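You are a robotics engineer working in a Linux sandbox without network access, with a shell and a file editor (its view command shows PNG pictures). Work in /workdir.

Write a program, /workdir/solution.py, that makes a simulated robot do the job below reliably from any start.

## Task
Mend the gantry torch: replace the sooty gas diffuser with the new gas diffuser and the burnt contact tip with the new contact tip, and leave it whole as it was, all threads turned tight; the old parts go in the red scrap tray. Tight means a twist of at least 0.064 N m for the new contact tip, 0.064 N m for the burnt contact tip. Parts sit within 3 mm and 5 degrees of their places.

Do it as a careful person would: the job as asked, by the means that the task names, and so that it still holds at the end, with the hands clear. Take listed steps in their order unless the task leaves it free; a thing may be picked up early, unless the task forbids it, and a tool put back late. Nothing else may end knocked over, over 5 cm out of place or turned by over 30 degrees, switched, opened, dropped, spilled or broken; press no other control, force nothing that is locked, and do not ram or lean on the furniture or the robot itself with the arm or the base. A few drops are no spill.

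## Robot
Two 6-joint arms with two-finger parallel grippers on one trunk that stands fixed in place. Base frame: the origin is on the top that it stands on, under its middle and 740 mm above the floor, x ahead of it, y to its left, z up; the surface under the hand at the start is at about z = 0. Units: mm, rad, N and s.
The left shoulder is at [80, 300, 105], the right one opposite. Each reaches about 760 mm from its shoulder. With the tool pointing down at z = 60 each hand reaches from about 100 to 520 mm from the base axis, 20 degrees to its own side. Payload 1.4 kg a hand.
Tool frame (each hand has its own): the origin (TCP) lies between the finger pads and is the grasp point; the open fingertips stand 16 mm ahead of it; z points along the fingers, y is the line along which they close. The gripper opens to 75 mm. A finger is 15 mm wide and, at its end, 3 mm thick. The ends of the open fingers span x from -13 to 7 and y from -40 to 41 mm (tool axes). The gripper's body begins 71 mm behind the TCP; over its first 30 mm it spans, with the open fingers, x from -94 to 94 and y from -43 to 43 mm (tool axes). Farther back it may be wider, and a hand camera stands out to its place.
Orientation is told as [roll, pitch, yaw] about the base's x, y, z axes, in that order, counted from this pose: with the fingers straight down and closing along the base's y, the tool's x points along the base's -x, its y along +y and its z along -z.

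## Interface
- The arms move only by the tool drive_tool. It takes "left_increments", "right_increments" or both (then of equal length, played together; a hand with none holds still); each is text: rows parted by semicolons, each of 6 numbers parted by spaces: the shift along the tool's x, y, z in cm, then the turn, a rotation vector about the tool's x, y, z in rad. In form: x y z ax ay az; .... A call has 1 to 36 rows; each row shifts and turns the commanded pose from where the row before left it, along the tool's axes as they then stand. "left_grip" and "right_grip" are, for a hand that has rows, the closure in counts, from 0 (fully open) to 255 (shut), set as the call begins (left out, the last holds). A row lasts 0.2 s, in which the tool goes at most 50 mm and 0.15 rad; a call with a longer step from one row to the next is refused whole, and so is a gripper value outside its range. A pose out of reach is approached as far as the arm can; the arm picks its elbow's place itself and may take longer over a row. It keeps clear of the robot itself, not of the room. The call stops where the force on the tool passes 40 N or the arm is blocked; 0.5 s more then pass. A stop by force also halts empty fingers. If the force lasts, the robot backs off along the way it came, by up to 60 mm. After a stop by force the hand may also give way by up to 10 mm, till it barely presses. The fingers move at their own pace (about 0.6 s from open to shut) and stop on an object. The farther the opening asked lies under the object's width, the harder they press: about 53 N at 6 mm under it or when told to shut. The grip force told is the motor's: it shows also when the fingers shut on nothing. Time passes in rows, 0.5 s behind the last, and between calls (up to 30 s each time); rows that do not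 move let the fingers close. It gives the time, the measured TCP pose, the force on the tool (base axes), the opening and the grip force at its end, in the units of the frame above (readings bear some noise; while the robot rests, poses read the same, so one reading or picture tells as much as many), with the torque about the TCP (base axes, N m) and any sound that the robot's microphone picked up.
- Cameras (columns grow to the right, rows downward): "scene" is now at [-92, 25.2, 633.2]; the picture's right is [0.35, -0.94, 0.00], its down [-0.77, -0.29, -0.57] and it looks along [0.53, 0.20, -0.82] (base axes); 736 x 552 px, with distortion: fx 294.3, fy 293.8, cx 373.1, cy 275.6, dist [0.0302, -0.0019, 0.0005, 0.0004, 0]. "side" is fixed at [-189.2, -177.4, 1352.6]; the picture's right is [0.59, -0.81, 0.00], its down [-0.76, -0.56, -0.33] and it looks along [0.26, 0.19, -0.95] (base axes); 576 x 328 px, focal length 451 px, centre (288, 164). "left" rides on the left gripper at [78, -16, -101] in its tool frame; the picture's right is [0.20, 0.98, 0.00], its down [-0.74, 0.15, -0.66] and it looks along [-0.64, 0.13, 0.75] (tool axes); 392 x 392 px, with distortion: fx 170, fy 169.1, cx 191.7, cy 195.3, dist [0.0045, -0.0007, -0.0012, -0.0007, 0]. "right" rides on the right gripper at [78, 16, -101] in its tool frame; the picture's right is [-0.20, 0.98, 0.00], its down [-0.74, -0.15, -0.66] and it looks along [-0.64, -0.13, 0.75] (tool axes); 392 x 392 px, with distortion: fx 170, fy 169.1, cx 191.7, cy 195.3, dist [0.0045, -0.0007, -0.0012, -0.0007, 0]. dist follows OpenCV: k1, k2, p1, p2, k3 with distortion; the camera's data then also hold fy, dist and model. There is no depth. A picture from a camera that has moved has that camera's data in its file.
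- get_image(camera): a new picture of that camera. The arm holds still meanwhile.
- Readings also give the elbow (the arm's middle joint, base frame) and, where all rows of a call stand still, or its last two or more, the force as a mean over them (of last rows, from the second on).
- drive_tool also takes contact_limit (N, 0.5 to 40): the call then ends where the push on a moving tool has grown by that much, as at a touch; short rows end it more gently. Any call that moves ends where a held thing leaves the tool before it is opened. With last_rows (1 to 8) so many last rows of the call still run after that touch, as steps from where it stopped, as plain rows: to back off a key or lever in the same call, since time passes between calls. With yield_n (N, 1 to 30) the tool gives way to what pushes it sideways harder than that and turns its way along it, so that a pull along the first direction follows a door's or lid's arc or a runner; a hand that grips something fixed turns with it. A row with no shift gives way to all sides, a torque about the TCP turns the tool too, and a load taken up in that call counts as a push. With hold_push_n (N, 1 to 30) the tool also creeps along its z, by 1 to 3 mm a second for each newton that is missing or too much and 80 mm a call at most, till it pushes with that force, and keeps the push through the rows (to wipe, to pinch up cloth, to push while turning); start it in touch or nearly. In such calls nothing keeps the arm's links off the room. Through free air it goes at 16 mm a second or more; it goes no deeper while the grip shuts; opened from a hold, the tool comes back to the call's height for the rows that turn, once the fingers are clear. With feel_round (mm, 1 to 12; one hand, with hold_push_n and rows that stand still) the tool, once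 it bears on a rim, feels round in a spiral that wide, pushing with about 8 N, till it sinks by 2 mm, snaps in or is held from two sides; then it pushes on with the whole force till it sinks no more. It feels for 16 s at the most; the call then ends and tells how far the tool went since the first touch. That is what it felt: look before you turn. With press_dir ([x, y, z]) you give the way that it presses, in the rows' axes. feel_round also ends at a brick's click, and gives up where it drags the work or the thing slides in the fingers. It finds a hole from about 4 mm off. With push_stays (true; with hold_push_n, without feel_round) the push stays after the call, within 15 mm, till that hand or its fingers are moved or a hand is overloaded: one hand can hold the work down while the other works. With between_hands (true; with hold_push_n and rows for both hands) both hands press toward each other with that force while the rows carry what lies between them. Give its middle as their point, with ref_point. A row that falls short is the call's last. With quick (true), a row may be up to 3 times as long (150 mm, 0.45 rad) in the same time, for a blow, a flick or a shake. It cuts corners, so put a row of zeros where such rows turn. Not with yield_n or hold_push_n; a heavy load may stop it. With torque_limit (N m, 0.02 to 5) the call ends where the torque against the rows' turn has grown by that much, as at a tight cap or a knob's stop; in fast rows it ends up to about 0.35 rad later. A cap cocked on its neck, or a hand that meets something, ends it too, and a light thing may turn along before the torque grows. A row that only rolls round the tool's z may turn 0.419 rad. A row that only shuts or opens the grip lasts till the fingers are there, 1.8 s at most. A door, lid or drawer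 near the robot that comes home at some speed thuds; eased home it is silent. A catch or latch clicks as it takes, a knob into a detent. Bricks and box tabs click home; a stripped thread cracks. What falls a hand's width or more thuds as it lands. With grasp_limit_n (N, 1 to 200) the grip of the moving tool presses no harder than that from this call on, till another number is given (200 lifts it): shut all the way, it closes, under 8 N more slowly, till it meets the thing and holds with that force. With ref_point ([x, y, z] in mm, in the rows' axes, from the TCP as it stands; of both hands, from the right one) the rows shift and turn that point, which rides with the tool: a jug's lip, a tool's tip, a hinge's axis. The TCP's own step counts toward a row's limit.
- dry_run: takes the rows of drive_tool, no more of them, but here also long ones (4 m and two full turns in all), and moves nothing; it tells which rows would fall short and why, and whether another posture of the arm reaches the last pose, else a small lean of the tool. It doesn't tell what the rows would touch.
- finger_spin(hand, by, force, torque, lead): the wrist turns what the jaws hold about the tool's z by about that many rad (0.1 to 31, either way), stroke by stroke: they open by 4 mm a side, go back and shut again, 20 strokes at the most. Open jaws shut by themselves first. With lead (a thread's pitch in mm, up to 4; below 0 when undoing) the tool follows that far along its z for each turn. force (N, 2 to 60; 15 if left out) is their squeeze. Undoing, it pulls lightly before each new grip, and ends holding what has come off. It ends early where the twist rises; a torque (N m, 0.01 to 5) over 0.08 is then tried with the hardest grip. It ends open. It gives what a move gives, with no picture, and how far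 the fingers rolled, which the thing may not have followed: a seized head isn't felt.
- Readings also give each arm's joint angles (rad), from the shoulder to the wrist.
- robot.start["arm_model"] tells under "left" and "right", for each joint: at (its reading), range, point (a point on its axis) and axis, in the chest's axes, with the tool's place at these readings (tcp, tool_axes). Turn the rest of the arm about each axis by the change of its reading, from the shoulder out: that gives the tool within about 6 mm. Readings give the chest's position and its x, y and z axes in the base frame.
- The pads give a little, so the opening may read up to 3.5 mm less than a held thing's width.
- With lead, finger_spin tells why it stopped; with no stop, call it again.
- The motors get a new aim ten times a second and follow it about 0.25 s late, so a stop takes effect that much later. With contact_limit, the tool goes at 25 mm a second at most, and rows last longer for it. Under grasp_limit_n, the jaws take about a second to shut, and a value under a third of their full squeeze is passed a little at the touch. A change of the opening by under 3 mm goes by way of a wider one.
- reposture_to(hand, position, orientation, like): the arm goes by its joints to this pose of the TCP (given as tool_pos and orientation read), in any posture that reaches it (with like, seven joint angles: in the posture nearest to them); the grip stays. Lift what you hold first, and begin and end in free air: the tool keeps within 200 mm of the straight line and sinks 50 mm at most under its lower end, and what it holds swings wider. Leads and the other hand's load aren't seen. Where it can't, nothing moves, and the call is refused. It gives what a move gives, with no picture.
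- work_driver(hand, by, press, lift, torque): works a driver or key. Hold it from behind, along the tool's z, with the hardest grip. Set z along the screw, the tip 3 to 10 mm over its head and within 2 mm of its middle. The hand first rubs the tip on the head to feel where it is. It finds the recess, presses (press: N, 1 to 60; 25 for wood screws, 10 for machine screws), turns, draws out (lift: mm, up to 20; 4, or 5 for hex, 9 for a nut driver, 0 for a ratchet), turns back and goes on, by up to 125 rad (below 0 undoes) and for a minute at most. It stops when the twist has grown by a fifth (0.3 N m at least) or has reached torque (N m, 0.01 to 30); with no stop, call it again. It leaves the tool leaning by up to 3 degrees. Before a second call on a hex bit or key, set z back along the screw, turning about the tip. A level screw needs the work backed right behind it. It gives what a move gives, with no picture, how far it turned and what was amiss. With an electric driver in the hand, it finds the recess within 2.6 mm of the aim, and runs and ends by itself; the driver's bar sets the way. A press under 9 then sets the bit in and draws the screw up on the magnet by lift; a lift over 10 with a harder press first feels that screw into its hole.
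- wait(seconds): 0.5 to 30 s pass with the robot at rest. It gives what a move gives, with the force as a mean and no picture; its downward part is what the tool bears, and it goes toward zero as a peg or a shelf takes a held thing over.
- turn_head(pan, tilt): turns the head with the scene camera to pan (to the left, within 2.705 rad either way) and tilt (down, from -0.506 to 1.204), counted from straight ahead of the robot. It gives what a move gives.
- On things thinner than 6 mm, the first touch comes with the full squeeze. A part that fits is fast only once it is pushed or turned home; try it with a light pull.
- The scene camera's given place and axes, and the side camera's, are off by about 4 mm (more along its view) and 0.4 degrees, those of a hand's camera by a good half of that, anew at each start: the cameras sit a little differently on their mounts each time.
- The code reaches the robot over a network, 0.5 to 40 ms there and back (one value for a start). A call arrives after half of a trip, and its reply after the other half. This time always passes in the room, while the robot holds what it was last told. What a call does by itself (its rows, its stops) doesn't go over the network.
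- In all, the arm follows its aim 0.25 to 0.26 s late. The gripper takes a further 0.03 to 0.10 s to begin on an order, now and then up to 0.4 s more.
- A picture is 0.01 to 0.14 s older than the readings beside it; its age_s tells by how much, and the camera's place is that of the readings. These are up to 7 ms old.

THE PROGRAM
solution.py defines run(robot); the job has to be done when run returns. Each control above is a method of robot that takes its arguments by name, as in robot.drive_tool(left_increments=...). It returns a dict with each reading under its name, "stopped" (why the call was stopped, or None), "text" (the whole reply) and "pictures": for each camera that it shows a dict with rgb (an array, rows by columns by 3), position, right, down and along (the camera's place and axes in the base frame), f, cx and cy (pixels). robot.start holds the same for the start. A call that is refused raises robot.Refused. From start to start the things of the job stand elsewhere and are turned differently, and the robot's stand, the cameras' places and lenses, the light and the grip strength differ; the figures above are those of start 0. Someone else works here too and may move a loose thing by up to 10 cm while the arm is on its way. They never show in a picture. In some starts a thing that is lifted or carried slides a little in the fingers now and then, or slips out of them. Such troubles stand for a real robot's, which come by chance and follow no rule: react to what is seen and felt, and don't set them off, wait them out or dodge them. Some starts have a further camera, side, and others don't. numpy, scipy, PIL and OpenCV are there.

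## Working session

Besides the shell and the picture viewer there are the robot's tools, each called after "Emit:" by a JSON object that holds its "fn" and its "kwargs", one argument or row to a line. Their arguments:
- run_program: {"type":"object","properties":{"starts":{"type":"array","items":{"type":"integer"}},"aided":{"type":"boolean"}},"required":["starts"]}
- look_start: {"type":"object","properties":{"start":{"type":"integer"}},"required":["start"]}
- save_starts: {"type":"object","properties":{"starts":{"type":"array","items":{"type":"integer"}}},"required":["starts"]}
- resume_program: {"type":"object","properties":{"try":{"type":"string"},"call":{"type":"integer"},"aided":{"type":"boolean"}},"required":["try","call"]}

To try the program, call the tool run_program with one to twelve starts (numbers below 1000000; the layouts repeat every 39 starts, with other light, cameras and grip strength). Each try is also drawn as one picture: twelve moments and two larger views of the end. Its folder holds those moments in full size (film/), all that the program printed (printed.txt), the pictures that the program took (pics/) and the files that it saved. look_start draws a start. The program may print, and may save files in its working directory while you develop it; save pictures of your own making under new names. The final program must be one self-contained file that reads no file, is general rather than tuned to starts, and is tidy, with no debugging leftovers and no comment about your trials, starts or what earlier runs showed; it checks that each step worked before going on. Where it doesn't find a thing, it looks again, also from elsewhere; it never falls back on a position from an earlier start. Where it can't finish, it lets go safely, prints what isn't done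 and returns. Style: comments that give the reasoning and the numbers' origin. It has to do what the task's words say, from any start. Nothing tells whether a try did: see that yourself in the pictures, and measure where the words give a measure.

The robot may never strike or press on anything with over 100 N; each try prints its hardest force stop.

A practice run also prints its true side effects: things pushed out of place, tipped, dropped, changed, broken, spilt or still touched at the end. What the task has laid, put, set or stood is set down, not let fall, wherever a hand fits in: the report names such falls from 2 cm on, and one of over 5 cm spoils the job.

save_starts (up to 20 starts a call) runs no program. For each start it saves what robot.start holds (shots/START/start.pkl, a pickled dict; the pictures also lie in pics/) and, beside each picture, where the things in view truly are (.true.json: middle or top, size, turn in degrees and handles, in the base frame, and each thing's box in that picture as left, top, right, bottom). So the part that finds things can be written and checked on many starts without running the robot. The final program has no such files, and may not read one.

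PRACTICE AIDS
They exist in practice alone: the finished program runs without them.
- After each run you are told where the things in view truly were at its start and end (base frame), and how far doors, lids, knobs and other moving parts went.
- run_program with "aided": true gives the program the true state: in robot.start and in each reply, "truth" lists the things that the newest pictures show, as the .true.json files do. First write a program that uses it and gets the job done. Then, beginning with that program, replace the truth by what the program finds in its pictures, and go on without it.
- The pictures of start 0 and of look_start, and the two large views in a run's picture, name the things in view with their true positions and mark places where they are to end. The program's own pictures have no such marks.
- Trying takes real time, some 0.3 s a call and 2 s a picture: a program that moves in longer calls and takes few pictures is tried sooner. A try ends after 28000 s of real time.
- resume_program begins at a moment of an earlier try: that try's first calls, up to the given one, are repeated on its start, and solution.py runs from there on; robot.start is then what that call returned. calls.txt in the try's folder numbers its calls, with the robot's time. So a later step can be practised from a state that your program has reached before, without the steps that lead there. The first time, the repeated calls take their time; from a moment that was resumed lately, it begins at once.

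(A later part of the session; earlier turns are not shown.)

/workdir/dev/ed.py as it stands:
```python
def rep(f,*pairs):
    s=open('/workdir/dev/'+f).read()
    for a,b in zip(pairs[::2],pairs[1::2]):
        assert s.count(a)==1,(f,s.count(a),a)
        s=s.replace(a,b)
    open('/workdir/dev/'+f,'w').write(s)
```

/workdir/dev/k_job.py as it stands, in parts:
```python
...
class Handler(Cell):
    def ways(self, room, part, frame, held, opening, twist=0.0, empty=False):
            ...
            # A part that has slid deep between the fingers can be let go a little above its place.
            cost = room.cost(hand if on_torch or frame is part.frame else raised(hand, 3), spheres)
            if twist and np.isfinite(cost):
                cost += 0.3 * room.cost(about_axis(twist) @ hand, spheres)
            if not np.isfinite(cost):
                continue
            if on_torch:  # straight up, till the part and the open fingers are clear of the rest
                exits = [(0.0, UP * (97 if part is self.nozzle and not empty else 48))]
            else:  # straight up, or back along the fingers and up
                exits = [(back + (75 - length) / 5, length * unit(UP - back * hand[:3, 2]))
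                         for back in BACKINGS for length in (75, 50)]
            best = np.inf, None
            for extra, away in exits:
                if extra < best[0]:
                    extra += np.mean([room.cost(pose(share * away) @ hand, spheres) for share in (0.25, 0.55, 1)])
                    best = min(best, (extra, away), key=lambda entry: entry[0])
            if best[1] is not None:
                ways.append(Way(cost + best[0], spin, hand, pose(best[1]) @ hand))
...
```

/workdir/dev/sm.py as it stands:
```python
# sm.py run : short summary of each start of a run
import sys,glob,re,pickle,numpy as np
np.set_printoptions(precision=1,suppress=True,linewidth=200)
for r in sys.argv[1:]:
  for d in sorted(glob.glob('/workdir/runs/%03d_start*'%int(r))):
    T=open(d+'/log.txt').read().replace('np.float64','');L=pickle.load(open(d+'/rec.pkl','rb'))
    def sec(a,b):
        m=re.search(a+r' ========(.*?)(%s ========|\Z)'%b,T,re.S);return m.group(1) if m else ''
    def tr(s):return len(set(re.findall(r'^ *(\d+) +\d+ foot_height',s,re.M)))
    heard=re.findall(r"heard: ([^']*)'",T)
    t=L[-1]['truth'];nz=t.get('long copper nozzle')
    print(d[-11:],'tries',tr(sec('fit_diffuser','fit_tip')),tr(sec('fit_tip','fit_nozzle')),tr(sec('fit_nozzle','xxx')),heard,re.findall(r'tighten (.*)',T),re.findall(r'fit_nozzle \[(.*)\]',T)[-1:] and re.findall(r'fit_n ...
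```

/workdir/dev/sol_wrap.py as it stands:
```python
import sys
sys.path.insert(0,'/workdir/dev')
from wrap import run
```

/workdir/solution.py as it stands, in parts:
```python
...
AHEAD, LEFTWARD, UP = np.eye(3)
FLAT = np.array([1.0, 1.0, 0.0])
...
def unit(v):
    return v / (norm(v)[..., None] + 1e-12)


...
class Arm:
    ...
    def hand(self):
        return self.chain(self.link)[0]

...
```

```bash
cd /workdir/dev; cp solution_v5.py ../solution.py; cat ../runs/070_*/log.txt | wc -l; cat ../runs/070_*/log.txt | sed 's/.*rc\([0-9]*\) .*/\1 &/' | sort -n | cut -d' ' -f2- | awk 'NR<40 || /NONE/'
```

```text
53
5 new contact tip up [ 116 -259] rc69 gap14 [0, 0, 2] 1 r-14/-0.50/100 6s
16 new gas diffuser up [ 131 -330] rc77 gap25 [0, 0, 1, 0, 0, 2, 2] 10 NONE 10s
31 new gas diffuser up [ 132 -272] rc77 gap26 [0, 0, 4] 1 r-29/-0.50/72 6s
1 new gas diffuser up [ 127 -245] rc87 gap21 [5] 1 l-150/0.85/91 1s
7 new contact tip up [ 141 -236] rc103 gap39 [20] 1 l-135/0.85/41 3s
7 new contact tip up [ 157 -257] rc106 gap53 [36] 1 l-135/0.85/45 2s
33 new contact tip up [  11 -201] rc109 gap7 [29, 27, 11, 7] 135 r150/-0.62/10 79s
33 new contact tip up [  13 -200] rc109 gap5 [33, 29, 12, 8] 149 r150/-0.62/10 101s
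7 new contact tip up [ 141 -218] rc115 gap40 [34] 1 r0/0.15/26 1s
14 new contact tip up [ 154 -225] rc120 gap52 [40] 1 r-14/0.15/24 2s
12 new gas diffuser up [ 128 -199] rc121 gap22 [46] 4 r14/0.15/32 3s
12 new gas diffuser up [ 151 -219] rc121 gap42 [41] 1 r-14/0.15/27 3s
14 new gas diffuser up [ 181 -296] rc121 gap73 [34] 1 r-45/0.15/31 3s
14 new contact tip up [ 136 -202] rc124 gap35 [34] 1 r0/0.15/20 3s
17 new gas diffuser up [ 185 -298] rc125 gap77 [38] 1 r90/0.28/25 1s
22 new contact tip up [  76 -175] rc125 gap17 [18, 18, 23] 115 r75/-0.25/40 49s
32 new gas diffuser up [ 166 -231] rc126 gap60 [29] 1 r-14/0.15/21 1s
32 new gas diffuser up [ 186 -318] rc127 gap79 [29] 1 r75/0.28/23 1s
8 new gas diffuser up [ 169 -232] rc128 gap63 [30] 1 r119/0.28/21 1s
25 new gas diffuser up [ 133 -192] rc130 gap28 [25] 1 r14/0.28/19 2s
27 new contact tip up [ 167 -227] rc130 gap66 [18] 1 r-14/0.28/15 0s
36 new contact tip up [ 177 -243] rc130 gap75 [18] 1 r105/0.28/17 2s
5 new gas diffuser up [  87 -172] rc130 gap15 [20, 20, 15] 91 r59/-0.25/44 45s
12 new gas diffuser up [ 156 -208] rc132 gap31 [26] 1 r0/0.28/16 1s
25 new contact tip up [ 190 -274] rc133 gap79 [18] 1 r-29/0.28/13 1s
30 new gas diffuser up [ 152 -200] rc135 gap46 [27] 1 r0/0.28/15 0s
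17 new gas diffuser up [ 194 -277] rc136 gap88 [18] 1 r90/0.28/16 0s
8 new gas diffuser up [ 194 -275] rc136 gap88 [18] 1 r90/0.28/16 2s
28 new gas diffuser up [ 194 -269] rc138 gap79 [20] 1 r-29/0.28/14 0s
4 new gas diffuser up [ 167 -387] rc138 gap61 [18] 1 r29/0.28/15 1s
16 new contact tip up [  69 -160] rc139 gap31 [20, 20, 31] 86 r45/-0.25/6 33s
17 new gas diffuser up [ 188 -243] rc139 gap68 [18] 1 r90/0.28/14 1s
22 new contact tip up [  59 -160] rc139 gap31 [20, 20, 28] 88 r59/-0.25/5 39s
12 new gas diffuser up [ 158 -200] rc140 gap24 [28] 1 r0/0.28/14 0s
9 new gas diffuser up [ 106 -167] rc140 gap22 [27] 19 r29/0.28/15 9s
0 new gas diffuser up [ 184 -230] rc142 gap78 [20] 1 r90/0.28/14 0s
28 new contact tip up [ 103 -164] rc142 gap28 [27] 16 r29/0.28/10 5s
38 new gas diffuser up [ 36 159] rc142 gap28 [20, 20, 27] 99 l-45/-0.25/7 40s
7 new contact tip up [ 153 -190] rc143 gap52 [32] 1 r0/0.28/10 2s
```

```bash
cd /workdir/dev; sed -n '300,312p' ../runs/066_start406/calls.txt; printf "import sys\nsys.path.insert(0,'/workdir/dev')\nfrom probe_res import run\n" > ../solution.py
```

```text
300 631.6 s drive_tool
301 631.6 s get_image
302 631.8 s dry_run
303 639.5 s drive_tool
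304 640.2 s drive_tool
305 642.4 s dry_run
306 642.5 s dry_run
307 648.0 s drive_tool
308 648.0 s get_image
309 648.2 s dry_run
310 648.2 s dry_run
311 648.3 s dry_run
312 649.8 s drive_tool
```

Emit:
{"fn": "resume_program", "kwargs": {
  "try": "066_start406",
  "call": 266,
  "aided": true
}}

```text
start 406: the program ran to its end; ended at 954 s after 327 calls; force stops 0; side effects: none; picture: runs/071_start406/film.png
truly, at the start (base frame, mm): new gas diffuser middle [189.0, -250.0, 10.0], turned -127.0 degrees; new contact tip middle [140.0, -201.0, 23.0], turned -16.0 degrees; long copper nozzle middle [230.0, -140.0, 103.0], turned -90.0 degrees; scrap top [220.0, 160.0, 4.0], turned -90.0 degrees; red scrap tray middle [220.0, 160.0, 16.0], turned -90.0 degrees; leaflet middle [459.0, -74.0, 133.0], turned -91.0 degrees
truly, at the end (base frame, mm): new gas diffuser middle [104.0, -260.0, 10.0], turned -126.0 degrees; new contact tip middle [140.0, -201.0, 23.0], turned -16.0 degrees; long copper nozzle middle [123.0, 21.0, 38.0], turned -90.0 degrees; sooty gas diffuser middle [222.0, 160.0, 14.0], turned -45.0 degrees; burnt contact tip middle [221.0, 132.0, 27.0], turned -120.0 degrees; scrap top [220.0, 160.0, 4.0], turned -90.0 degrees; red scrap tray middle [220.0, 160.0, 16.0], turned -90.0 degrees; leaflet middle [459.0, -74.0, 133.0], turned -91.0 degrees
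Trouble in the step 'fit the new gas diffuser': the right arm would meet the robot
Trouble in the step 'fit the new gas diffuser': the right arm would meet the robot
Trouble in the step 'fit the new gas diffuser': the right arm would meet the robot
Trouble in the step 'fit the new gas diffuser': the right arm would meet the robot
Trouble in the step 'fit the new gas diffuser': no good grip on the new gas diffuser is found
Trouble in the step 'fit the new gas diffuser': no good grip on the new gas diffuser is found
Not done: fit the new gas diffuser; screw the new contact tip in tight; put the nozzle back on; check the scrap and take the hands clear
calls 324 pics 33 time 954.2 cpu 66
```

```bash
cd /workdir/dev; cp solution_v5.py ../solution.py; sed -n '/fit_diffuser/,/fit_tip/p' ../runs/071_start406/log.txt | grep -v -E "sees (scrap|tip rack|nozzle|burnt|sooty|new contact)" | cut -c1-200 | head -50
```

```text
  44  667 fit_diffuser ========
  45  667 sees new gas diffuser [-125.3 -119.2   10. ] up fit1.03 err [2.1 1.4 0. ]
  45  667 survey #12
  45  667 TROUBLE no hand gets at the new gas diffuser
  45  667 TROUBLE no hand gets at the new gas diffuser
  45  667 TROUBLE no hand gets at the new gas diffuser
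  47  672    dry: right hand would fall short: row 18 (row 18: the arm would meet the robot's body; short by 14.0 mm and 0.0 rad; no clear posture reaches the last pose
  48  672    dry: right hand would fall short: row 14, 17, 18 (row 14: the arm would meet the robot's body; short by 21.0 mm and 0.0 rad; no clear posture reaches the l
  49  672    dry: right hand would fall short: row 16 (row 16: the arm would meet the robot's body; short by 5.0 mm and 0.0 rad; no clear posture reaches the last pose 
  50  672    dry: right hand would fall short: row 16 (row 16: the arm would meet the robot's body; short by 8.0 mm and 0.0 rad; no clear posture reaches the last pose 
  52  676 approach new gas diffuser cost106 op38 arc0 r [ -99.9 -120.4   66.9] h0 l0.69 o38.0
  53  676 sight_torch #13 False r [ -99.9 -120.4   66.9] h0 l0.69 o38.0 sd3.3
  53  676 sees new gas diffuser [-130.1 -119.    10. ] up fit1.03 err [-2.7  1.6  0. ]
  54  678    oor: rm can: row 4 (row 4: the arm would meet the robot's body; short by 8.0 mm and 0.017 rad) right joints allow a turn about the tool
  55  678 sight_torch #14 False r [-110.4 -118.4   52.9] h0 l0.69 o38.0 sd3.5
  55  678 sees new gas diffuser [-129.4 -117.8   10. ] up fit1.03 err [-2.   2.8  0. ]
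  56  679    oor: rm can: row 1 (row 1: the arm would meet the robot's body; short by 5.0 mm and 0.017 rad) right joints allow a turn about the tool
  56  679 TROUBLE the right arm would meet the robot
  56  679 recover ========
  58  681    dry: right hand would fall short: row 1, 2, 3 (row 1: the arm would meet the robot's body; short by 7.0 mm and 0.0 rad; no clear posture reaches the last p
  63  687 fit_diffuser ========
  64  687 sees new gas diffuser [-125.  -119.3   10. ] up fit1.03 err [2.4 1.3 0. ]
  64  687 survey #15
  64  687 TROUBLE no hand gets at the new gas diffuser
  64  687 TROUBLE no hand gets at the new gas diffuser
  64  687 TROUBLE no hand gets at the new gas diffuser
  65  687    dry: right hand would fall short: row 18 (row 18: the arm would meet the robot's body; short by 14.0 mm and 0.0 rad; no clear posture reaches the last pose
  66  687    dry: right hand would fall short: row 16 (row 16: the arm would meet the robot's body; short by 7.0 mm and 0.0 rad; no clear posture reaches the last pose 
  67  687    dry: right hand would fall short: row 17, 18 (row 17: the arm would meet the robot's body; short by 4.0 mm and 0.0 rad; no clear posture reaches the last p
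  68  687    dry: right hand would fall short: row 16 (row 16: the arm would meet the robot's body; short by 8.0 mm and 0.0 rad; no clear posture reaches the last pose 
  70  695 approach new gas diffuser cost120 op38 arc0 r [-100.6 -118.6   66.9] h0 l0.69 o38.0
  71  695 sight_torch #16 False r [-100.6 -118.6   66.9] h0 l0.69 o38.0 sd3.3
  71  695 sees new gas diffuser [-129.8 -118.5   10. ] up fit1.03 err [-2.4  2.1  0. ]
  72  697    oor: rm can: row 4 (row 4: the arm would meet the robot's body; short by 8.0 mm and 0.0 rad) right joints allow a turn about the tool's
  73  697 sight_torch #17 False r [-109.7 -117.9   53.2] h0 l0.68 o38.0 sd3.5
  73  697 sees new gas diffuser [-130.4 -118.1   10. ] up fit1.03 err [-3.   2.5  0. ]
  74  698    oor: rm can: row 1 (row 1: the arm would meet the robot's body; short by 6.0 mm and 0.017 rad) right joints allow a turn about the tool
  74  698 TROUBLE the right arm would meet the robot
  74  698 recover ========
  77  701    oor: rm can: row 4 (row 4: the arm would meet the robot's body; short by 4.0 mm and 0.0 rad) right joints allow a turn about the tool's
  80  706 fit_diffuser ========
  81  706 sees new gas diffuser [-124.9 -119.4   10. ] up fit1.03 err [2.5 1.2 0. ]
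  81  706 survey #18
  81  706 TROUBLE no hand gets at the new gas diffuser
  81  706 TROUBLE no hand gets at the new gas diffuser
  81  706 TROUBLE no hand gets at the new gas diffuser
  82  706    dry: right hand would fall short: row 15 (row 15: the arm would meet the robot's body; short by 5.0 mm and 0.0 rad; no clear posture reaches the last pose 
  83  706    dry: right hand would fall short: row 18 (row 18: the arm would meet the robot's body; short by 14.0 mm and 0.0 rad; no clear posture reaches the last pose
  84  706    dry: right hand would fall short: row 17, 18 (row 17: the arm would meet the robot's body; short by 3.0 mm and 0.0 rad; no clear posture reaches the last p
  85  706    dry: right hand would fall short: row 16 (row 16: the arm would meet the robot's body; short by 9.0 mm and 0.0 rad; no clear posture reaches the last pose 
```

```bash
cd /workdir/dev; cat > e.py <<'E'
import ed
ed.rep('k_job.py','''            else:  # straight up, or back along the fingers and up
''','''            elif hand[2, 0] > 0.55:  # leaning far the other way: flat out from under the upper arm
                exits = [(0.0, 80 * unit(UP - 1.5 * unit(hand[:3, 2] * FLAT)))]
            else:  # straight up, or back along the fingers and up
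''')
E
python3 e.py; printf "import sys\nsys.path.insert(0,'/workdir/dev')\nfrom probe_res import run\n" > ../solution.py
```

```text
(no output)
```

Emit:
{"fn": "resume_program", "kwargs": {
  "try": "066_start406",
  "call": 266,
  "aided": true
}}

```text
start 406: the program ran to its end; ended at 1204 s after 319 calls; force stops 0; side effects: none; picture: runs/072_start406/film.png
truly, at the start (base frame, mm): new gas diffuser middle [189.0, -250.0, 10.0], turned -127.0 degrees; new contact tip middle [140.0, -201.0, 23.0], turned -16.0 degrees; long copper nozzle middle [230.0, -140.0, 103.0], turned -90.0 degrees; scrap top [220.0, 160.0, 4.0], turned -90.0 degrees; red scrap tray middle [220.0, 160.0, 16.0], turned -90.0 degrees; leaflet middle [459.0, -74.0, 133.0], turned -91.0 degrees
truly, at the end (base frame, mm): new gas diffuser middle [230.0, -140.0, 89.0], turned -156.0 degrees; new contact tip middle [230.0, -140.0, 117.0], turned 30.0 degrees; long copper nozzle middle [230.0, -140.0, 103.0], turned -91.0 degrees; sooty gas diffuser middle [222.0, 160.0, 14.0], turned -45.0 degrees; burnt contact tip middle [221.0, 132.0, 27.0], turned -120.0 degrees; scrap top [220.0, 160.0, 4.0], turned -90.0 degrees; red scrap tray middle [220.0, 160.0, 16.0], turned -90.0 degrees; leaflet middle [459.0, -74.0, 133.0], turned -91.0 degrees
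The torch is mended.
calls 316 pics 40 time 1203.9 cpu 18
```

```bash
cd /workdir/dev; cp solution_v5.py ../solution.py; sed -n '/fit_diffuser/,/fit_tip/p' ../runs/072_start406/log.txt | grep -v -E "sees (scrap|tip rack|nozzle|burnt|sooty|new contact)" | cut -c1-170 | head -50
```

```text
  44  667 fit_diffuser ========
  45  667 sees new gas diffuser [-125.3 -119.2   10. ] up fit1.03 err [2.2 1.4 0. ]
  45  667 survey #12
  45  667 TROUBLE no hand gets at the new gas diffuser
  45  667 TROUBLE no hand gets at the new gas diffuser
  45  667 TROUBLE no hand gets at the new gas diffuser
  47  672    dry: right hand would fall short: row 15 (row 15: the arm would meet the robot's body; short by 6.0 mm and 0.0 rad; no clear posture reaches the last pose 
  48  672    dry: right hand would fall short: row 14 (row 14: the arm would meet the robot's body; short by 7.0 mm and 0.0 rad; no clear posture reaches the last pose 
  49  672    dry: right hand would fall short: row 10, 13, 14 (row 10: the arm would meet the robot's body; short by 4.0 mm and 0.0 rad; no clear posture reaches the la
  51  676 approach new gas diffuser cost86 op38 arc0 r [ -57.2 -137.9   67.5] h-14 l0.68 o38.0
  52  676 sight_torch #13 True r [ -54.4 -139.1   67.3] h-14 l0.68 o38.0 sd0.4
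  52  676 sees new gas diffuser [-126.2 -119.6   10. ] up fit1.03 err [1.4 1.  0. ]
  54  678 sight_torch #14 True r [ -87.8 -129.8   46.1] h-14 l0.69 o38.0 sd0.4
  54  678 sees new gas diffuser [-125.7 -119.9   10. ] up fit1.03 err [1.8 0.8 0. ]
  58  687 shut_on r [-120.9 -121.4   23. ] h-15 l0.66 o18.7 F[ 0.7 -0.2  0.1]
  59  689 lift r [ -52.5 -137.5   65. ] h-15 l0.65 o18.7
  62  693 sight_torch #15 True r [  88.3 -156.8   68.8] h-74 l0.66 o18.7 sd0.4 load err [ 1.6  1.5 -0.2]
  62  693 measure_load [-0.  -0.3  1.6 -0.1 -0.1  0. ] 49 -> err [1.4 1.5 1.3]
  62  693 bring r [  88.3 -156.8   68.8] h-74 l0.66 o18.7 goal [ 68.5 -85.5   0. ]
  64  698 let_go r [ 69.3 -88.4  23. ] h-75 l0.68 o18.7 foot [ 67.8 -83.4   1.6] F[-3.9  2.1  1.7]
  72  713 approach new gas diffuser cost11 op38 arc0 r [ 64.4 -84.8  94.4] h14 l0.27 o37.7
  73  713 sight_torch #16 True r [ 64.2 -84.3  94.4] h14 l0.27 o37.7 sd0.4
  73  713 sees new gas diffuser [ 68.3 -83.9  10. ] up fit1.03 err [1.9 0.6 0. ]
  75  716 sight_torch #17 True r [ 66.6 -84.2  46.8] h15 l0.28 o37.7 sd0.4
  75  716 sees new gas diffuser [ 68.7 -83.7  10. ] up fit1.03 err [2.2 0.8 0. ]
  81  726 shut_on r [ 65.8 -84.   19.9] h15 l0.27 o19.0 F[-0.3  0.3  0. ]
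  82  729 lift r [ 64.9 -84.2  94.5] h15 l0.27 o19.0
  85  732 sight_torch #18 True r [ -3.5  -2.8 146.5] h45 l0.26 o19.0 sd0.2 load err [ 2.1  0.7 -0.4]
  85  732 measure_load [ 0.  -0.2  0.7 -0.   0.   0. ] 27 -> err [2.2 0.6 0.3]
  85  732 bring r [ -3.5  -2.8 146.5] h45 l0.26 o19.0 goal [ 0.  0. 79.]
  87  734 sight_torch #19 True r [ -2.9  -2.5 131.9] h45 l0.27 o19.0 sd0.2 load err [1.9 0.9 0.7]
  91  741 foot_height [ 0.1  0.3 94. ] F[-0.7 -0.8 -0.1]
  91  741 foot_height [ 0.1  0.3 94. ] F[-0.7 -0.8 -0.1]
  92  743 foot_height [ 0.5  0.1 79.2] F[0.7 1.6 3.5]
  92  743 let_go r [-1.7 -1.8 98.4] h44 l0.27 o19.0 foot [ 0.5  0.1 79.2] F[0.7 1.6 3.5]
  96  748 sight_torch #20 True r [ -2.4  -2.1 151.7] h45 l0.27 o32.9 sd0.2
  96  748 check_on_torch 0.70
  96  748 fit_tip ========
```

```bash
cd /workdir/dev; cp sol_wrap.py ../solution.py; python3 -c "print([(s,s%39) for s in (626,630,632,639,643,656,657,659,660,662,625,628)])"
```

```text
[(626, 2), (630, 6), (632, 8), (639, 15), (643, 19), (656, 32), (657, 33), (659, 35), (660, 36), (662, 38), (625, 1), (628, 4)]
```

Emit:
{"fn": "run_program", "kwargs": {
  "starts": [626,630,632,639,643,656,657,659,660,662,625,628],
  "aided": true
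}}

```text
start 626: the program ran to its end; ended at 1040 s after 483 calls; force stops 0; side effects: none; picture: runs/073_start626/film.png
truly, at the start (base frame, mm): new gas diffuser middle [110.0, -150.0, 10.0], turned 92.0 degrees; long copper nozzle middle [280.0, -40.0, 103.0], turned -90.0 degrees; scrap top [270.0, 260.0, 4.0], turned -90.0 degrees; red scrap tray middle [270.0, 260.0, 16.0], turned -90.0 degrees; leaflet middle [491.0, 82.0, 133.0], turned -96.0 degrees
truly, at the end (base frame, mm): new gas diffuser middle [280.0, -40.0, 89.0], turned 120.0 degrees; new contact tip middle [280.0, -40.0, 117.0], turned 66.0 degrees; long copper nozzle middle [280.0, -40.0, 103.0], turned -87.0 degrees; sooty gas diffuser middle [273.0, 293.0, 14.0], turned -90.0 degrees; burnt contact tip middle [269.0, 233.0, 27.0], turned 22.0 degrees; scrap top [271.0, 260.0, 4.0], turned -90.0 degrees; red scrap tray middle [271.0, 260.0, 16.0], turned -90.0 degrees; leaflet middle [491.0, 82.0, 133.0], turned -96.0 degrees
The torch is mended.
calls 483 pics 53 time 1039.4 cpu 22

start 630: the program ran to its end; ended at 993 s after 485 calls; force stops 0; side effects: none; picture: runs/073_start630/film.png
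truly, at the start (base frame, mm): new gas diffuser middle [153.0, -72.0, 10.0], turned -24.0 degrees; new contact tip middle [283.0, -249.0, 23.0], turned -56.0 degrees; long copper nozzle middle [280.0, -140.0, 103.0], turned -90.0 degrees; burnt contact tip middle [280.0, -140.0, 117.0], turned -90.0 degrees; scrap top [270.0, 160.0, 4.0], turned -90.0 degrees; red scrap tray middle [270.0, 160.0, 16.0], turned -90.0 degrees; leaflet middle [512.0, 4.0, 133.0], turned -105.0 degrees
truly, at the end (base frame, mm): new gas diffuser middle [280.0, -140.0, 89.0], turned -54.0 degrees; new contact tip middle [280.0, -140.0, 117.0], turned -31.0 degrees; long copper nozzle middle [280.0, -140.0, 103.0], turned -91.0 degrees; sooty gas diffuser middle [275.0, 191.0, 14.0], turned -31.0 degrees; burnt contact tip middle [273.0, 128.0, 27.0], turned -2.0 degrees; scrap top [270.0, 160.0, 4.0], turned -90.0 degrees; red scrap tray middle [270.0, 160.0, 16.0], turned -90.0 degrees
The torch is mended.
calls 485 pics 48 time 992.4 cpu 20

start 632: the program ran to its end; ended at 1023 s after 487 calls; force stops 0; side effects: none; picture: runs/073_start632/film.png
truly, at the start (base frame, mm): new gas diffuser middle [223.0, -197.0, 10.0], turned 116.0 degrees; new contact tip middle [354.0, -201.0, 6.0], turned 83.0 degrees; long copper nozzle middle [280.0, 10.0, 103.0], turned -90.0 degrees; scrap top [270.0, 310.0, 4.0], turned -90.0 degrees; red scrap tray middle [270.0, 310.0, 16.0], turned -90.0 degrees; leaflet middle [497.0, 66.0, 133.0], turned -78.0 degrees
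truly, at the end (base frame, mm): new gas diffuser middle [280.0, 10.0, 89.0], turned 160.0 degrees; new contact tip middle [280.0, 10.0, 117.0], turned 119.0 degrees; long copper nozzle middle [279.0, 10.0, 103.0], turned -90.0 degrees; sooty gas diffuser middle [273.0, 282.0, 14.0], turned -45.0 degrees; burnt contact tip middle [272.0, 342.0, 27.0], turned 30.0 degrees; scrap top [271.0, 310.0, 4.0], turned -90.0 degrees; red scrap tray middle [271.0, 310.0, 16.0], turned -90.0 degrees
The torch is mended.
calls 487 pics 48 time 1022.3 cpu 20

start 639: the program ran to its end; ended at 1008 s after 470 calls; force stops 0; side effects: none; picture: runs/073_start639/film.png
truly, at the start (base frame, mm): new gas diffuser middle [158.0, -36.0, 10.0], turned 58.0 degrees; new contact tip middle [379.0, -206.0, 23.0], turned -18.0 degrees; long copper nozzle middle [280.0, -40.0, 103.0], turned -90.0 degrees; scrap top [270.0, 260.0, 4.0], turned -90.0 degrees; red scrap tray middle [270.0, 260.0, 16.0], turned -90.0 degrees; leaflet middle [514.0, 21.0, 133.0], turned -94.0 degrees
truly, at the end (base frame, mm): new gas diffuser middle [280.0, -40.0, 89.0], turned -60.0 degrees; new contact tip middle [280.0, -40.0, 117.0], turned -1.0 degrees; long copper nozzle middle [279.0, -41.0, 103.0], turned -90.0 degrees; sooty gas diffuser middle [274.0, 291.0, 14.0], turned -16.0 degrees; burnt contact tip middle [271.0, 233.0, 27.0], turned 23.0 degrees; scrap top [272.0, 260.0, 4.0], turned -90.0 degrees; red scrap tray middle [272.0, 260.0, 16.0], turned -90.0 degrees
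The torch is mended.
calls 470 pics 50 time 1007.2 cpu 24

start 643: the program ran to its end; ended at 1100 s after 543 calls; force stops 0; side effects: none; picture: runs/073_start643/film.png
truly, at the start (base frame, mm): new gas diffuser middle [227.0, -189.0, 10.0], turned 94.0 degrees; new contact tip middle [246.0, -114.0, 23.0], turned -51.0 degrees; long copper nozzle middle [280.0, -40.0, 103.0], turned -90.0 degrees; burnt contact tip middle [280.0, -40.0, 117.0], turned -90.0 degrees; scrap top [270.0, 260.0, 4.0], turned -90.0 degrees; red scrap tray middle [270.0, 260.0, 16.0], turned -90.0 degrees; leaflet middle [482.0, 84.0, 133.0], turned -78.0 degrees
truly, at the end (base frame, mm): new gas diffuser middle [280.0, -40.0, 89.0], turned 123.0 degrees; new contact tip middle [280.0, -40.0, 117.0], turned 1.0 degrees; long copper nozzle middle [280.0, -40.0, 103.0], turned -90.0 degrees; sooty gas diffuser middle [270.0, 292.0, 14.0], turned -76.0 degrees; burnt contact tip middle [271.0, 232.0, 27.0], turned -1.0 degrees; scrap top [270.0, 260.0, 4.0], turned -90.0 degrees; red scrap tray middle [270.0, 260.0, 16.0], turned -90.0 degrees; leaflet middle [482.0, 84.0, 133.0], turned -78.0 degrees
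The torch is mended.
calls 543 pics 51 time 1099.3 cpu 20

start 656: the program ran to its end; ended at 1177 s after 590 calls; force stops 0; side effects: none; picture: runs/073_start656/film.png
truly, at the start (base frame, mm): new gas diffuser middle [236.0, -255.0, 10.0], turned 18.0 degrees; new contact tip middle [175.0, -7.0, 23.0], turned -3.0 degrees; long copper nozzle middle [280.0, -40.0, 103.0], turned -90.0 degrees; burnt contact tip middle [280.0, -40.0, 117.0], turned -90.0 degrees; scrap top [270.0, 260.0, 4.0], turned -90.0 degrees; red scrap tray middle [270.0, 260.0, 16.0], turned -90.0 degrees; leaflet middle [495.0, 74.0, 133.0], turned -103.0 degrees
truly, at the end (base frame, mm): new gas diffuser middle [280.0, -40.0, 89.0], turned 0.0 degrees; new contact tip middle [280.0, -40.0, 117.0], turned -17.0 degrees; long copper nozzle middle [280.0, -40.0, 103.0], turned -91.0 degrees; sooty gas diffuser middle [274.0, 290.0, 14.0], turned -90.0 degrees; burnt contact tip middle [269.0, 232.0, 27.0], turned 0.0 degrees; scrap top [273.0, 259.0, 4.0], turned -90.0 degrees; red scrap tray middle [273.0, 259.0, 16.0], turned -90.0 degrees
The torch is mended.
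calls 590 pics 51 time 1176.9 cpu 19

start 657: the program ran to its end; ended at 971 s after 453 calls; force stops 0; side effects: none; picture: runs/073_start657/film.png
truly, at the start (base frame, mm): new gas diffuser middle [118.0, -148.0, 10.0], turned -20.0 degrees; new contact tip middle [31.0, -119.0, 23.0], turned -138.0 degrees; long copper nozzle middle [180.0, -40.0, 103.0], turned -90.0 degrees; burnt contact tip middle [180.0, -40.0, 117.0], turned -90.0 degrees; scrap top [170.0, 260.0, 4.0], turned -90.0 degrees; leaflet middle [377.0, 46.0, 133.0], turned -90.0 degrees; red scrap tray middle [170.0, 260.0, 16.0], turned -90.0 degrees
truly, at the end (base frame, mm): new gas diffuser middle [180.0, -40.0, 89.0], turned 10.0 degrees; new contact tip middle [180.0, -40.0, 117.0], turned 136.0 degrees; long copper nozzle middle [180.0, -40.0, 103.0], turned -90.0 degrees; sooty gas diffuser middle [173.0, 262.0, 14.0], turned 32.0 degrees; burnt contact tip middle [172.0, 233.0, 27.0], turned -1.0 degrees; scrap top [170.0, 260.0, 4.0], turned -90.0 degrees; red scrap tray middle [170.0, 260.0, 16.0], turned -90.0 degrees; leaflet middle [377.0, 46.0, 133.0], turned -90.0 degrees
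The torch is mended.
calls 453 pics 47 time 970.9 cpu 24

start 659: the program ran to its end; ended at 1031 s after 489 calls; force stops 0; side effects: none; picture: runs/073_start659/film.png
truly, at the start (base frame, mm): new gas diffuser middle [293.0, -234.0, 10.0], turned -131.0 degrees; new contact tip middle [261.0, -144.0, 31.0], turned -171.0 degrees; long copper nozzle middle [280.0, -140.0, 103.0], turned -90.0 degrees; scrap top [270.0, 160.0, 4.0], turned -90.0 degrees; red scrap tray middle [270.0, 160.0, 16.0], turned -90.0 degrees; leaflet middle [515.0, -10.0, 133.0], turned -81.0 degrees
truly, at the end (base frame, mm): new gas diffuser middle [280.0, -140.0, 89.0], turned -116.0 degrees; new contact tip middle [280.0, -140.0, 117.0], turned -135.0 degrees; long copper nozzle middle [281.0, -140.0, 103.0], turned -92.0 degrees; sooty gas diffuser middle [278.0, 161.0, 14.0], turned -45.0 degrees; burnt contact tip middle [279.0, 131.0, 27.0], turned -1.0 degrees; scrap top [270.0, 160.0, 4.0], turned -90.0 degrees; red scrap tray middle [270.0, 160.0, 16.0], turned -90.0 degrees
The torch is mended.
calls 489 pics 54 time 1030.4 cpu 23

start 660: the program ran to its end; ended at 1031 s after 498 calls; force stops 0; side effects: none; picture: runs/073_start660/film.png
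truly, at the start (base frame, mm): new gas diffuser middle [146.0, -40.0, 10.0], turned -111.0 degrees; new contact tip middle [256.0, -231.0, 23.0], turned 104.0 degrees; long copper nozzle middle [280.0, -40.0, 103.0], turned -90.0 degrees; scrap top [270.0, 260.0, 4.0], turned -90.0 degrees; red scrap tray middle [270.0, 260.0, 16.0], turned -90.0 degrees; leaflet middle [519.0, 70.0, 133.0], turned -99.0 degrees
truly, at the end (base frame, mm): new gas diffuser middle [280.0, -40.0, 89.0], turned -142.0 degrees; new contact tip middle [280.0, -40.0, 117.0], turned 164.0 degrees; long copper nozzle middle [280.0, -40.0, 103.0], turned -90.0 degrees; sooty gas diffuser middle [274.0, 290.0, 14.0], turned -100.0 degrees; burnt contact tip middle [271.0, 231.0, 27.0], turned 0.0 degrees; scrap top [272.0, 259.0, 4.0], turned -90.0 degrees; red scrap tray middle [272.0, 259.0, 16.0], turned -90.0 degrees
The torch is mended.
calls 498 pics 49 time 1030.7 cpu 21

start 662: the program ran to its end; ended at 1082 s after 500 calls; force stops 0; side effects: none; picture: runs/073_start662/film.png
truly, at the start (base frame, mm): new gas diffuser middle [64.0, 69.0, 10.0], turned -158.0 degrees; new contact tip middle [108.0, 24.0, 23.0], turned 23.0 degrees; long copper nozzle middle [230.0, 60.0, 103.0], turned -90.0 degrees; scrap top [220.0, 360.0, 4.0], turned -90.0 degrees; leaflet middle [439.0, 231.0, 133.0], turned -78.0 degrees; red scrap tray middle [220.0, 360.0, 16.0], turned -90.0 degrees
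truly, at the end (base frame, mm): new gas diffuser middle [230.0, 60.0, 89.0], turned -81.0 degrees; new contact tip middle [230.0, 60.0, 117.0], turned -5.0 degrees; long copper nozzle middle [230.0, 60.0, 103.0], turned -84.0 degrees; sooty gas diffuser middle [220.0, 333.0, 14.0], turned 45.0 degrees; burnt contact tip middle [220.0, 391.0, 27.0], turned 73.0 degrees; scrap top [220.0, 360.0, 4.0], turned -90.0 degrees; red scrap tray middle [220.0, 360.0, 16.0], turned -90.0 degrees; leaflet middle [439.0, 231.0, 133.0], turned -78.0 degrees
Trouble in the step 'take the nozzle off': the left arm stopped: stopped in row 11 (left hand): the held thing left the tool; the commanded pose is now the measured one
Trouble in the step 'take the nozzle off': the left arm stopped: stopped in row 11 (left hand): the held thing left the tool; the commanded pose is now the measured one
Trouble in the step 'put the nozzle back on': the left arm stopped: stopped in row 10 (left hand): the held thing left the tool; the commanded pose is now the measured one
The torch is mended.
calls 500 pics 57 time 1082.0 cpu 27

start 625: the program ran to its end; ended at 1011 s after 469 calls; force stops 0; side effects: none; picture: runs/073_start625/film.png
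truly, at the start (base frame, mm): new gas diffuser middle [172.0, -250.0, 10.0], turned -123.0 degrees; new contact tip middle [305.0, -321.0, 6.0], turned -100.0 degrees; long copper nozzle middle [230.0, -90.0, 103.0], turned -90.0 degrees; scrap top [220.0, 210.0, 4.0], turned -90.0 degrees; leaflet middle [454.0, -131.0, 133.0], turned -100.0 degrees; red scrap tray middle [220.0, 210.0, 16.0], turned -90.0 degrees
truly, at the end (base frame, mm): new gas diffuser middle [230.0, -90.0, 89.0], turned -169.0 degrees; new contact tip middle [230.0, -90.0, 117.0], turned -76.0 degrees; long copper nozzle middle [230.0, -90.0, 103.0], turned -90.0 degrees; sooty gas diffuser middle [220.0, 242.0, 14.0], turned -115.0 degrees; burnt contact tip middle [220.0, 175.0, 27.0], turned -105.0 degrees; scrap top [220.0, 210.0, 4.0], turned -90.0 degrees; red scrap tray middle [220.0, 210.0, 16.0], turned -90.0 degrees; leaflet middle [454.0, -131.0, 133.0], turned -100.0 degrees
The torch is mended.
calls 469 pics 51 time 1010.7 cpu 29

start 628: the program ran to its end; ended at 1034 s after 484 calls; force stops 0; side effects: none; picture: runs/073_start628/film.png
truly, at the start (base frame, mm): new gas diffuser middle [200.0, -356.0, 10.0], turned -46.0 degrees; new contact tip middle [169.0, -131.0, 6.0], turned -56.0 degrees; long copper nozzle middle [280.0, -140.0, 103.0], turned -90.0 degrees; scrap top [270.0, 160.0, 4.0], turned -90.0 degrees; red scrap tray middle [270.0, 160.0, 16.0], turned -90.0 degrees; leaflet middle [464.0, -97.0, 133.0], turned -94.0 degrees
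truly, at the end (base frame, mm): new gas diffuser middle [280.0, -140.0, 89.0], turned -53.0 degrees; new contact tip middle [280.0, -140.0, 117.0], turned -153.0 degrees; long copper nozzle middle [280.0, -140.0, 103.0], turned -91.0 degrees; sooty gas diffuser middle [276.0, 159.0, 14.0], turned -60.0 degrees; burnt contact tip middle [273.0, 130.0, 27.0], turned -120.0 degrees; scrap top [270.0, 160.0, 4.0], turned -90.0 degrees; red scrap tray middle [270.0, 160.0, 16.0], turned -90.0 degrees; leaflet middle [464.0, -97.0, 133.0], turned -94.0 degrees
The torch is mended.
calls 484 pics 50 time 1033.7 cpu 25
```

```bash
cd /workdir/dev; cp solution_v5.py ../solution.py; python3 sm.py 73
```

```text
73_start625 tries 2 1 2 ['pop', 'snap'] ['[0.17, 0.12, 0.03, 0.07, 0.19] friction 0.03'] -0.7 (-90.0, 1) ['no hand gets at the new contact tip', 'no hand gets at the new contact tip', 'no hand gets at the new contact tip', 'no hand gets at the new contact tip', 'no hand gets at the new contact tip', 'no hand gets at the new contact tip', 'no hand gets at the new contact tip', 'no hand gets at the new contact tip'] oor 0 dry 0 settle 1
73_start626 tries 2 3 2 ['pop', 'snap'] ['[0.06, -0.02, 0.19] friction 0.03'] 1.3 (-87.0, 1) [] oor 0 dry 0 settle 1
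73_start628 tries 2 7 3 ['pop', 'snap'] ['[-0.02, 0.24] friction 0.03'] 0.5 (-91.0, 1) ['no hand gets at the new contact tip'] oor 0 dry 0 settle 2
73_start630 tries 2 1 2 ['pop', 'snap'] ['[0.13, 0.12, 0.03, 0.04, 0.19] friction 0.03'] 0.5 (-91.0, 0) [] oor 0 dry 0 settle 4
73_start632 tries 2 5 2 ['pop', 'snap'] ['[(-0.02), (0.18)] friction 0.05'] -0.8 (-90.0, 1) [] oor 0 dry 0 settle 2
73_start639 tries 2 1 2 ['pop', 'snap'] ['[0.12, 0.03, -0.02, 0.2] friction 0.03'] -1.5 (-90.0, 2) ['the new gas diffuser lies otherwise than it seemed'] oor 0 dry 0 settle 2
73_start643 tries 2 1 2 ['pop', 'snap'] ['[0.13, 0.01, 0.05, 0.14, 0.04, 0.02, 0.06, 0.19] friction 0.03'] -0. (-90.0, 0) [] oor 0 dry 0 settle 2
73_start656 tries 2 1 2 ['pop', 'snap'] ['[0.18] friction 0.03'] 0.8 (-91.0, 0) [] oor 0 dry 0 settle 2
73_start657 tries 2 1 2 ['pop', 'snap'] ['[0.15, 0.06, 0.0, 0.2] friction 0.03'] -0.9 (-90.0, 0) [] oor 0 dry 0 settle 1
73_start659 tries 2 1 3 ['pop', 'snap'] ['[0.11, 0.05, 0.07, 0.19] friction 0.03'] 0.9 (-92.0, 2) [] oor 0 dry 0 settle 3
73_start660 tries 2 1 3 ['pop', 'snap'] ['[0.17, 0.11, 0.04, 0.02, 0.2] friction 0.03'] -1.7 (-90.0, 1) [] oor 0 dry 0 settle 4
73_start662 tries 2 1 2 ['pop', 'snap'] ['[0.18] friction 0.03'] -0.1 (-84.0, 1) ['the left arm stopped: stopped in row 11 (left hand): the held thing left the tool; the commanded pose is now the measured one', 'the left arm stopped: stopped in row 11 (left hand): the held thing left the tool; the commanded pose is now the measured one', 'the left arm stopped: stopped in row 10 (left hand): the held thing left the tool; the commanded pose is now the measured one'] oor 0 dry 0 settle 4
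```

```bash
cd /workdir/dev; for s in 656 643; do echo == $s; grep -E "=====|swing_back|tighten|holds_fast" ../runs/073_start$s/log.txt | sed 's/np.float64//g' | cut -c1-150 | sed -n '/fit_tip/,/fit_nozzle/p'; done; sed -n '/fit_tip/,/swing_back/p' ../runs/073_start625/log.txt | grep -v -E "sees (scrap|tip rack|nozzle|burnt|sooty)" | cut -c1-150
```

```text
== 656
 345  668 fit_tip ========
 372  718 holds_fast True rose -0.5 r [ -1.1  -0.5 125.9] h15 l0.29 o10.8
 390  753 swing_back r [ -1.5  -0.1 126.5] h-14 l0.28 o27.5 tw 
 397  771 swing_back r [ -3.    0.5 125. ] h-14 l0.28 o12.2 tw []
 403  788 swing_back r [ -4.1   1.4 125.5] h-14 l0.28 o12.0 tw []
 410  807 swing_back r [ -3.8   1.1 125.1] h-14 l0.28 o12.2 tw []
 419  826 swing_back r [ -3.5   0.9 125.4] h-14 l0.29 o12.4 tw []
 426  844 swing_back r [ -4.    1.4 124. ] h-14 l0.28 o12.1 tw []
 433  863 swing_back r [ -3.8   0.9 123.2] h-14 l0.28 o12.0 tw []
 443  886 swing_back r [ -4.    1.5 122.6] h-14 l0.28 o12.4 tw []
 451  904 swing_back r [ -3.7   1.2 123.2] h-14 l0.28 o12.0 tw []
 457  920 swing_back r [ -3.8   1.2 122.7] h-14 l0.28 o11.8 tw []
 471  949 swing_back r [ -3.5   0.9 122.7] h-14 l0.28 o12.2 tw [0.02, 0.02, 0.04, -0.02, -0.01, 0.0, 0.02, -0.03]
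 485  977 swing_back r [ -4.5   1.1 121.9] h-14 l0.27 o11.9 tw [0.04, -0.02, -0.02, -0.02, -0.01, 0.02, 0.08, -0.02]
 499 1003 swing_back r [ -4.3   1.2 120.9] h-13 l0.27 o10.9 tw [0.0, -0.01, -0.02, -0.02, 0.04, -0.01, 0.07, 0.04]
 512 1031 swing_back r [ -2.    0.5 120.4] h-14 l0.28 o10.6 tw [0.17, 0.14, 0.06, 0.02, 0.17, 0.11, 0.04, 0.01]
 522 1053 swing_back r [ -1.5  -0.4 121.8] h31 l0.28 o11.5 tw [0.11, 0.1, 0.02, 0.0, 0.19]
 530 1069 tighten [0.18] friction 0.03
 531 1069 fit_nozzle ========
== 643
 338  660 fit_tip ========
 364  707 holds_fast True rose 0.2 r [ -2.7  -0.4 124.8] h15 l0.29 o10.9
 382  743 swing_back r [ -3.6  -1.  125.4] h-14 l0.28 o27.7 tw 
 387  758 swing_back r [ -1.8  -0.  125.1] h-14 l0.29 o12.3 tw []
 393  774 swing_back r [ -3.1   0.6 125.1] h-14 l0.29 o12.0 tw []
 399  790 swing_back r [ -3.5   0.7 124.6] h-14 l0.29 o11.9 tw []
 406  808 swing_back r [ -3.2   0.2 123.7] h-14 l0.28 o12.3 tw []
 412  824 swing_back r [ -3.4   0.5 124.8] h-14 l0.29 o12.2 tw []
 417  840 swing_back r [ -3.4   1.1 124.2] h-14 l0.29 o11.9 tw []
 426  861 swing_back r [ -3.5   1.2 123.9] h-14 l0.29 o12.0 tw []
 432  876 swing_back r [ -3.    0.4 123.2] h-14 l0.29 o11.7 tw []
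 437  891 swing_back r [ -3.1   0.3 123.7] h-14 l0.29 o12.0 tw []
 450  918 swing_back r [ -5.2   1.4 122. ] h-14 l0.27 o11.9 tw [-0.02, -0.01, -0.05, 0.0, -0.06, -0.01, 0.02, 0.02]
 462  943 swing_back r [ -3.9   0.5 121.9] h-14 l0.28 o10.9 tw [0.02, 0.0, 0.05, -0.04, -0.04, 0.06, 0.01, 0.01]
 476  970 swing_back r [ -2.2   0.1 121.7] h-13 l0.28 o11.3 tw [-0.03, 0.03, 0.04, -0.04, 0.01, 0.05, 0.07, 0.23]
 491 1001 tighten [0.13, 0.01, 0.05, 0.14, 0.04, 0.02, 0.06, 0.19] friction 0.03
 492 1001 fit_nozzle ========
 220  478 fit_tip ========
 223  485 sees new contact tip [  72.7 -229.7    5.5] lying180 fit0.82 err [-2.3  1.3 -0.5]
 223  485 survey #28
 223  485 TROUBLE no hand gets at the new contact tip
 223  485 TROUBLE no hand gets at the new contact tip
 223  485 TROUBLE no hand gets at the new contact tip
 223  485 TROUBLE no hand gets at the new contact tip
 223  485 TROUBLE no hand gets at the new contact tip
 223  485 TROUBLE no hand gets at the new contact tip
 223  485 TROUBLE no hand gets at the new contact tip
 226  492 sight_torch #29 False r [   9.6 -229.   166. ] h0 l0.32 o33.4 sd1.5
 226  492 sees new contact tip [  75.6 -230.8    5.5] lying-10 fit0.88 err [ 0.6  0.2 -0.5]
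 228  495 TROUBLE no hand gets at the new contact tip
 231  504 approach new contact tip cost129 op29 arc0 r [  65.  -228.    91.6] h-9 l0.73 o29.1
 232  504 sight_torch #30 False r [  65.  -228.    91.6] h-9 l0.73 o29.1 sd1.9
 232  504 sees new contact tip [  75.5 -231.5    5.5] lying-10 fit0.96 err [ 0.5 -0.5 -0.5]
 234  506 sight_torch #31 False r [  62.8 -229.9   42. ] h-9 l0.71 o29.1 sd1.8
 234  506 sees new contact tip NO (true [  75. -231.    6.])
 241  519 shut_on r [  64.8 -229.4   17. ] h-9 l0.73 o11.9 F[ 1.7 -0.6  1.3]
 242  522 lift r [  64.1 -229.1   91.7] h-9 l0.73 o11.9
 246  533 sight_torch #32 True r [-197.1  -33.7   82.1] h29 l0.71 o11.9 sd0.7 load err [0.2 0.6 0.4]
 246  533 measure_load [-0.5  1.   4.3  0.1 -0.2  0. ] 38 -> err [3.5 3.6 0.9]
 246  533 bring r [-197.1  -33.7   82.1] h29 l0.71 o11.9 goal [-172.4  -23.8    5.5]
 248  538 let_go r [-166.4  -21.    18.3] h30 l0.72 o11.9 foot [-173.3  -23.8    7.3] F[ 1.8 -0.2  1.9]
 258  569 approach new contact tip cost9 op29 arc0 r [-150.8  -12.6   91.9] h30 l0.51 o28.8
 259  569 sight_torch #33 False r [-150.8  -12.6   91.9] h30 l0.51 o28.8 sd1.4
 259  569 sees new contact tip [-155.3  -17.4    5.5] lying29 fit0.96 err [ 0.7 -0.4 -0.5]
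 261  572 sight_torch #34 False r [-150.7  -12.7   46.6] h29 l0.51 o28.8 sd1.6
 261  572 sees new contact tip [-155.7  -16.9    5.5] lying29 fit0.98 err [ 0.3  0.1 -0.5]
 264  578 shut_on r [-151.6  -14.5   19.9] h30 l0.51 o12.0 F[-0.8 -2.6  0.5]
 265  581 lift r [-150.9  -12.8   94.6] h30 l0.51 o12.0
 268  586 sight_torch #35 True r [ -2.8 -14.4 171.4] h74 l1.05 o12.0 sd0.5 load err [0.  2.4 2.6]
 268  586 measure_load [-0.5 -0.3 -0.9  0.1 -0.1  0. ] 49 -> err [0.2 1.8 1.7]
 268  586 bring r [ -2.8 -14.4 171.4] h74 l1.05 o12.0 goal [ 0.  0. 94.]
 270  588 sight_torch #36 True r [ -2.9 -13.3 142. ] h74 l1.06 o12.0 sd0.5 load err [0.1 1.9 1.3]
 280  604 foot_height [-0.3  2.3 99.1] F[-1.4 -2.6  3.2]
 283  611 holds_fast True rose -0.2 r [-11.1  -5.9 127.5] h29 l1.05 o12.1
 283  611 let_go r [-11.1  -5.9 127.5] h29 l1.05 o12.1 foot [ 1.1  0.3 99.2] F[ 2.2  0.9 -7.7]
 291  631 approach new contact tip cost1 op28 arc9 r [  1.2  -1.4 175.1] h105 l0.29 o28.2
 292  631 sight_torch #37 True r [  1.5  -1.8 175.4] h104 l0.29 o28.2 sd0.2
 301  648 swing_back r [ -4.    0.6 125.2] h-14 l0.28 o28.2 tw 
```

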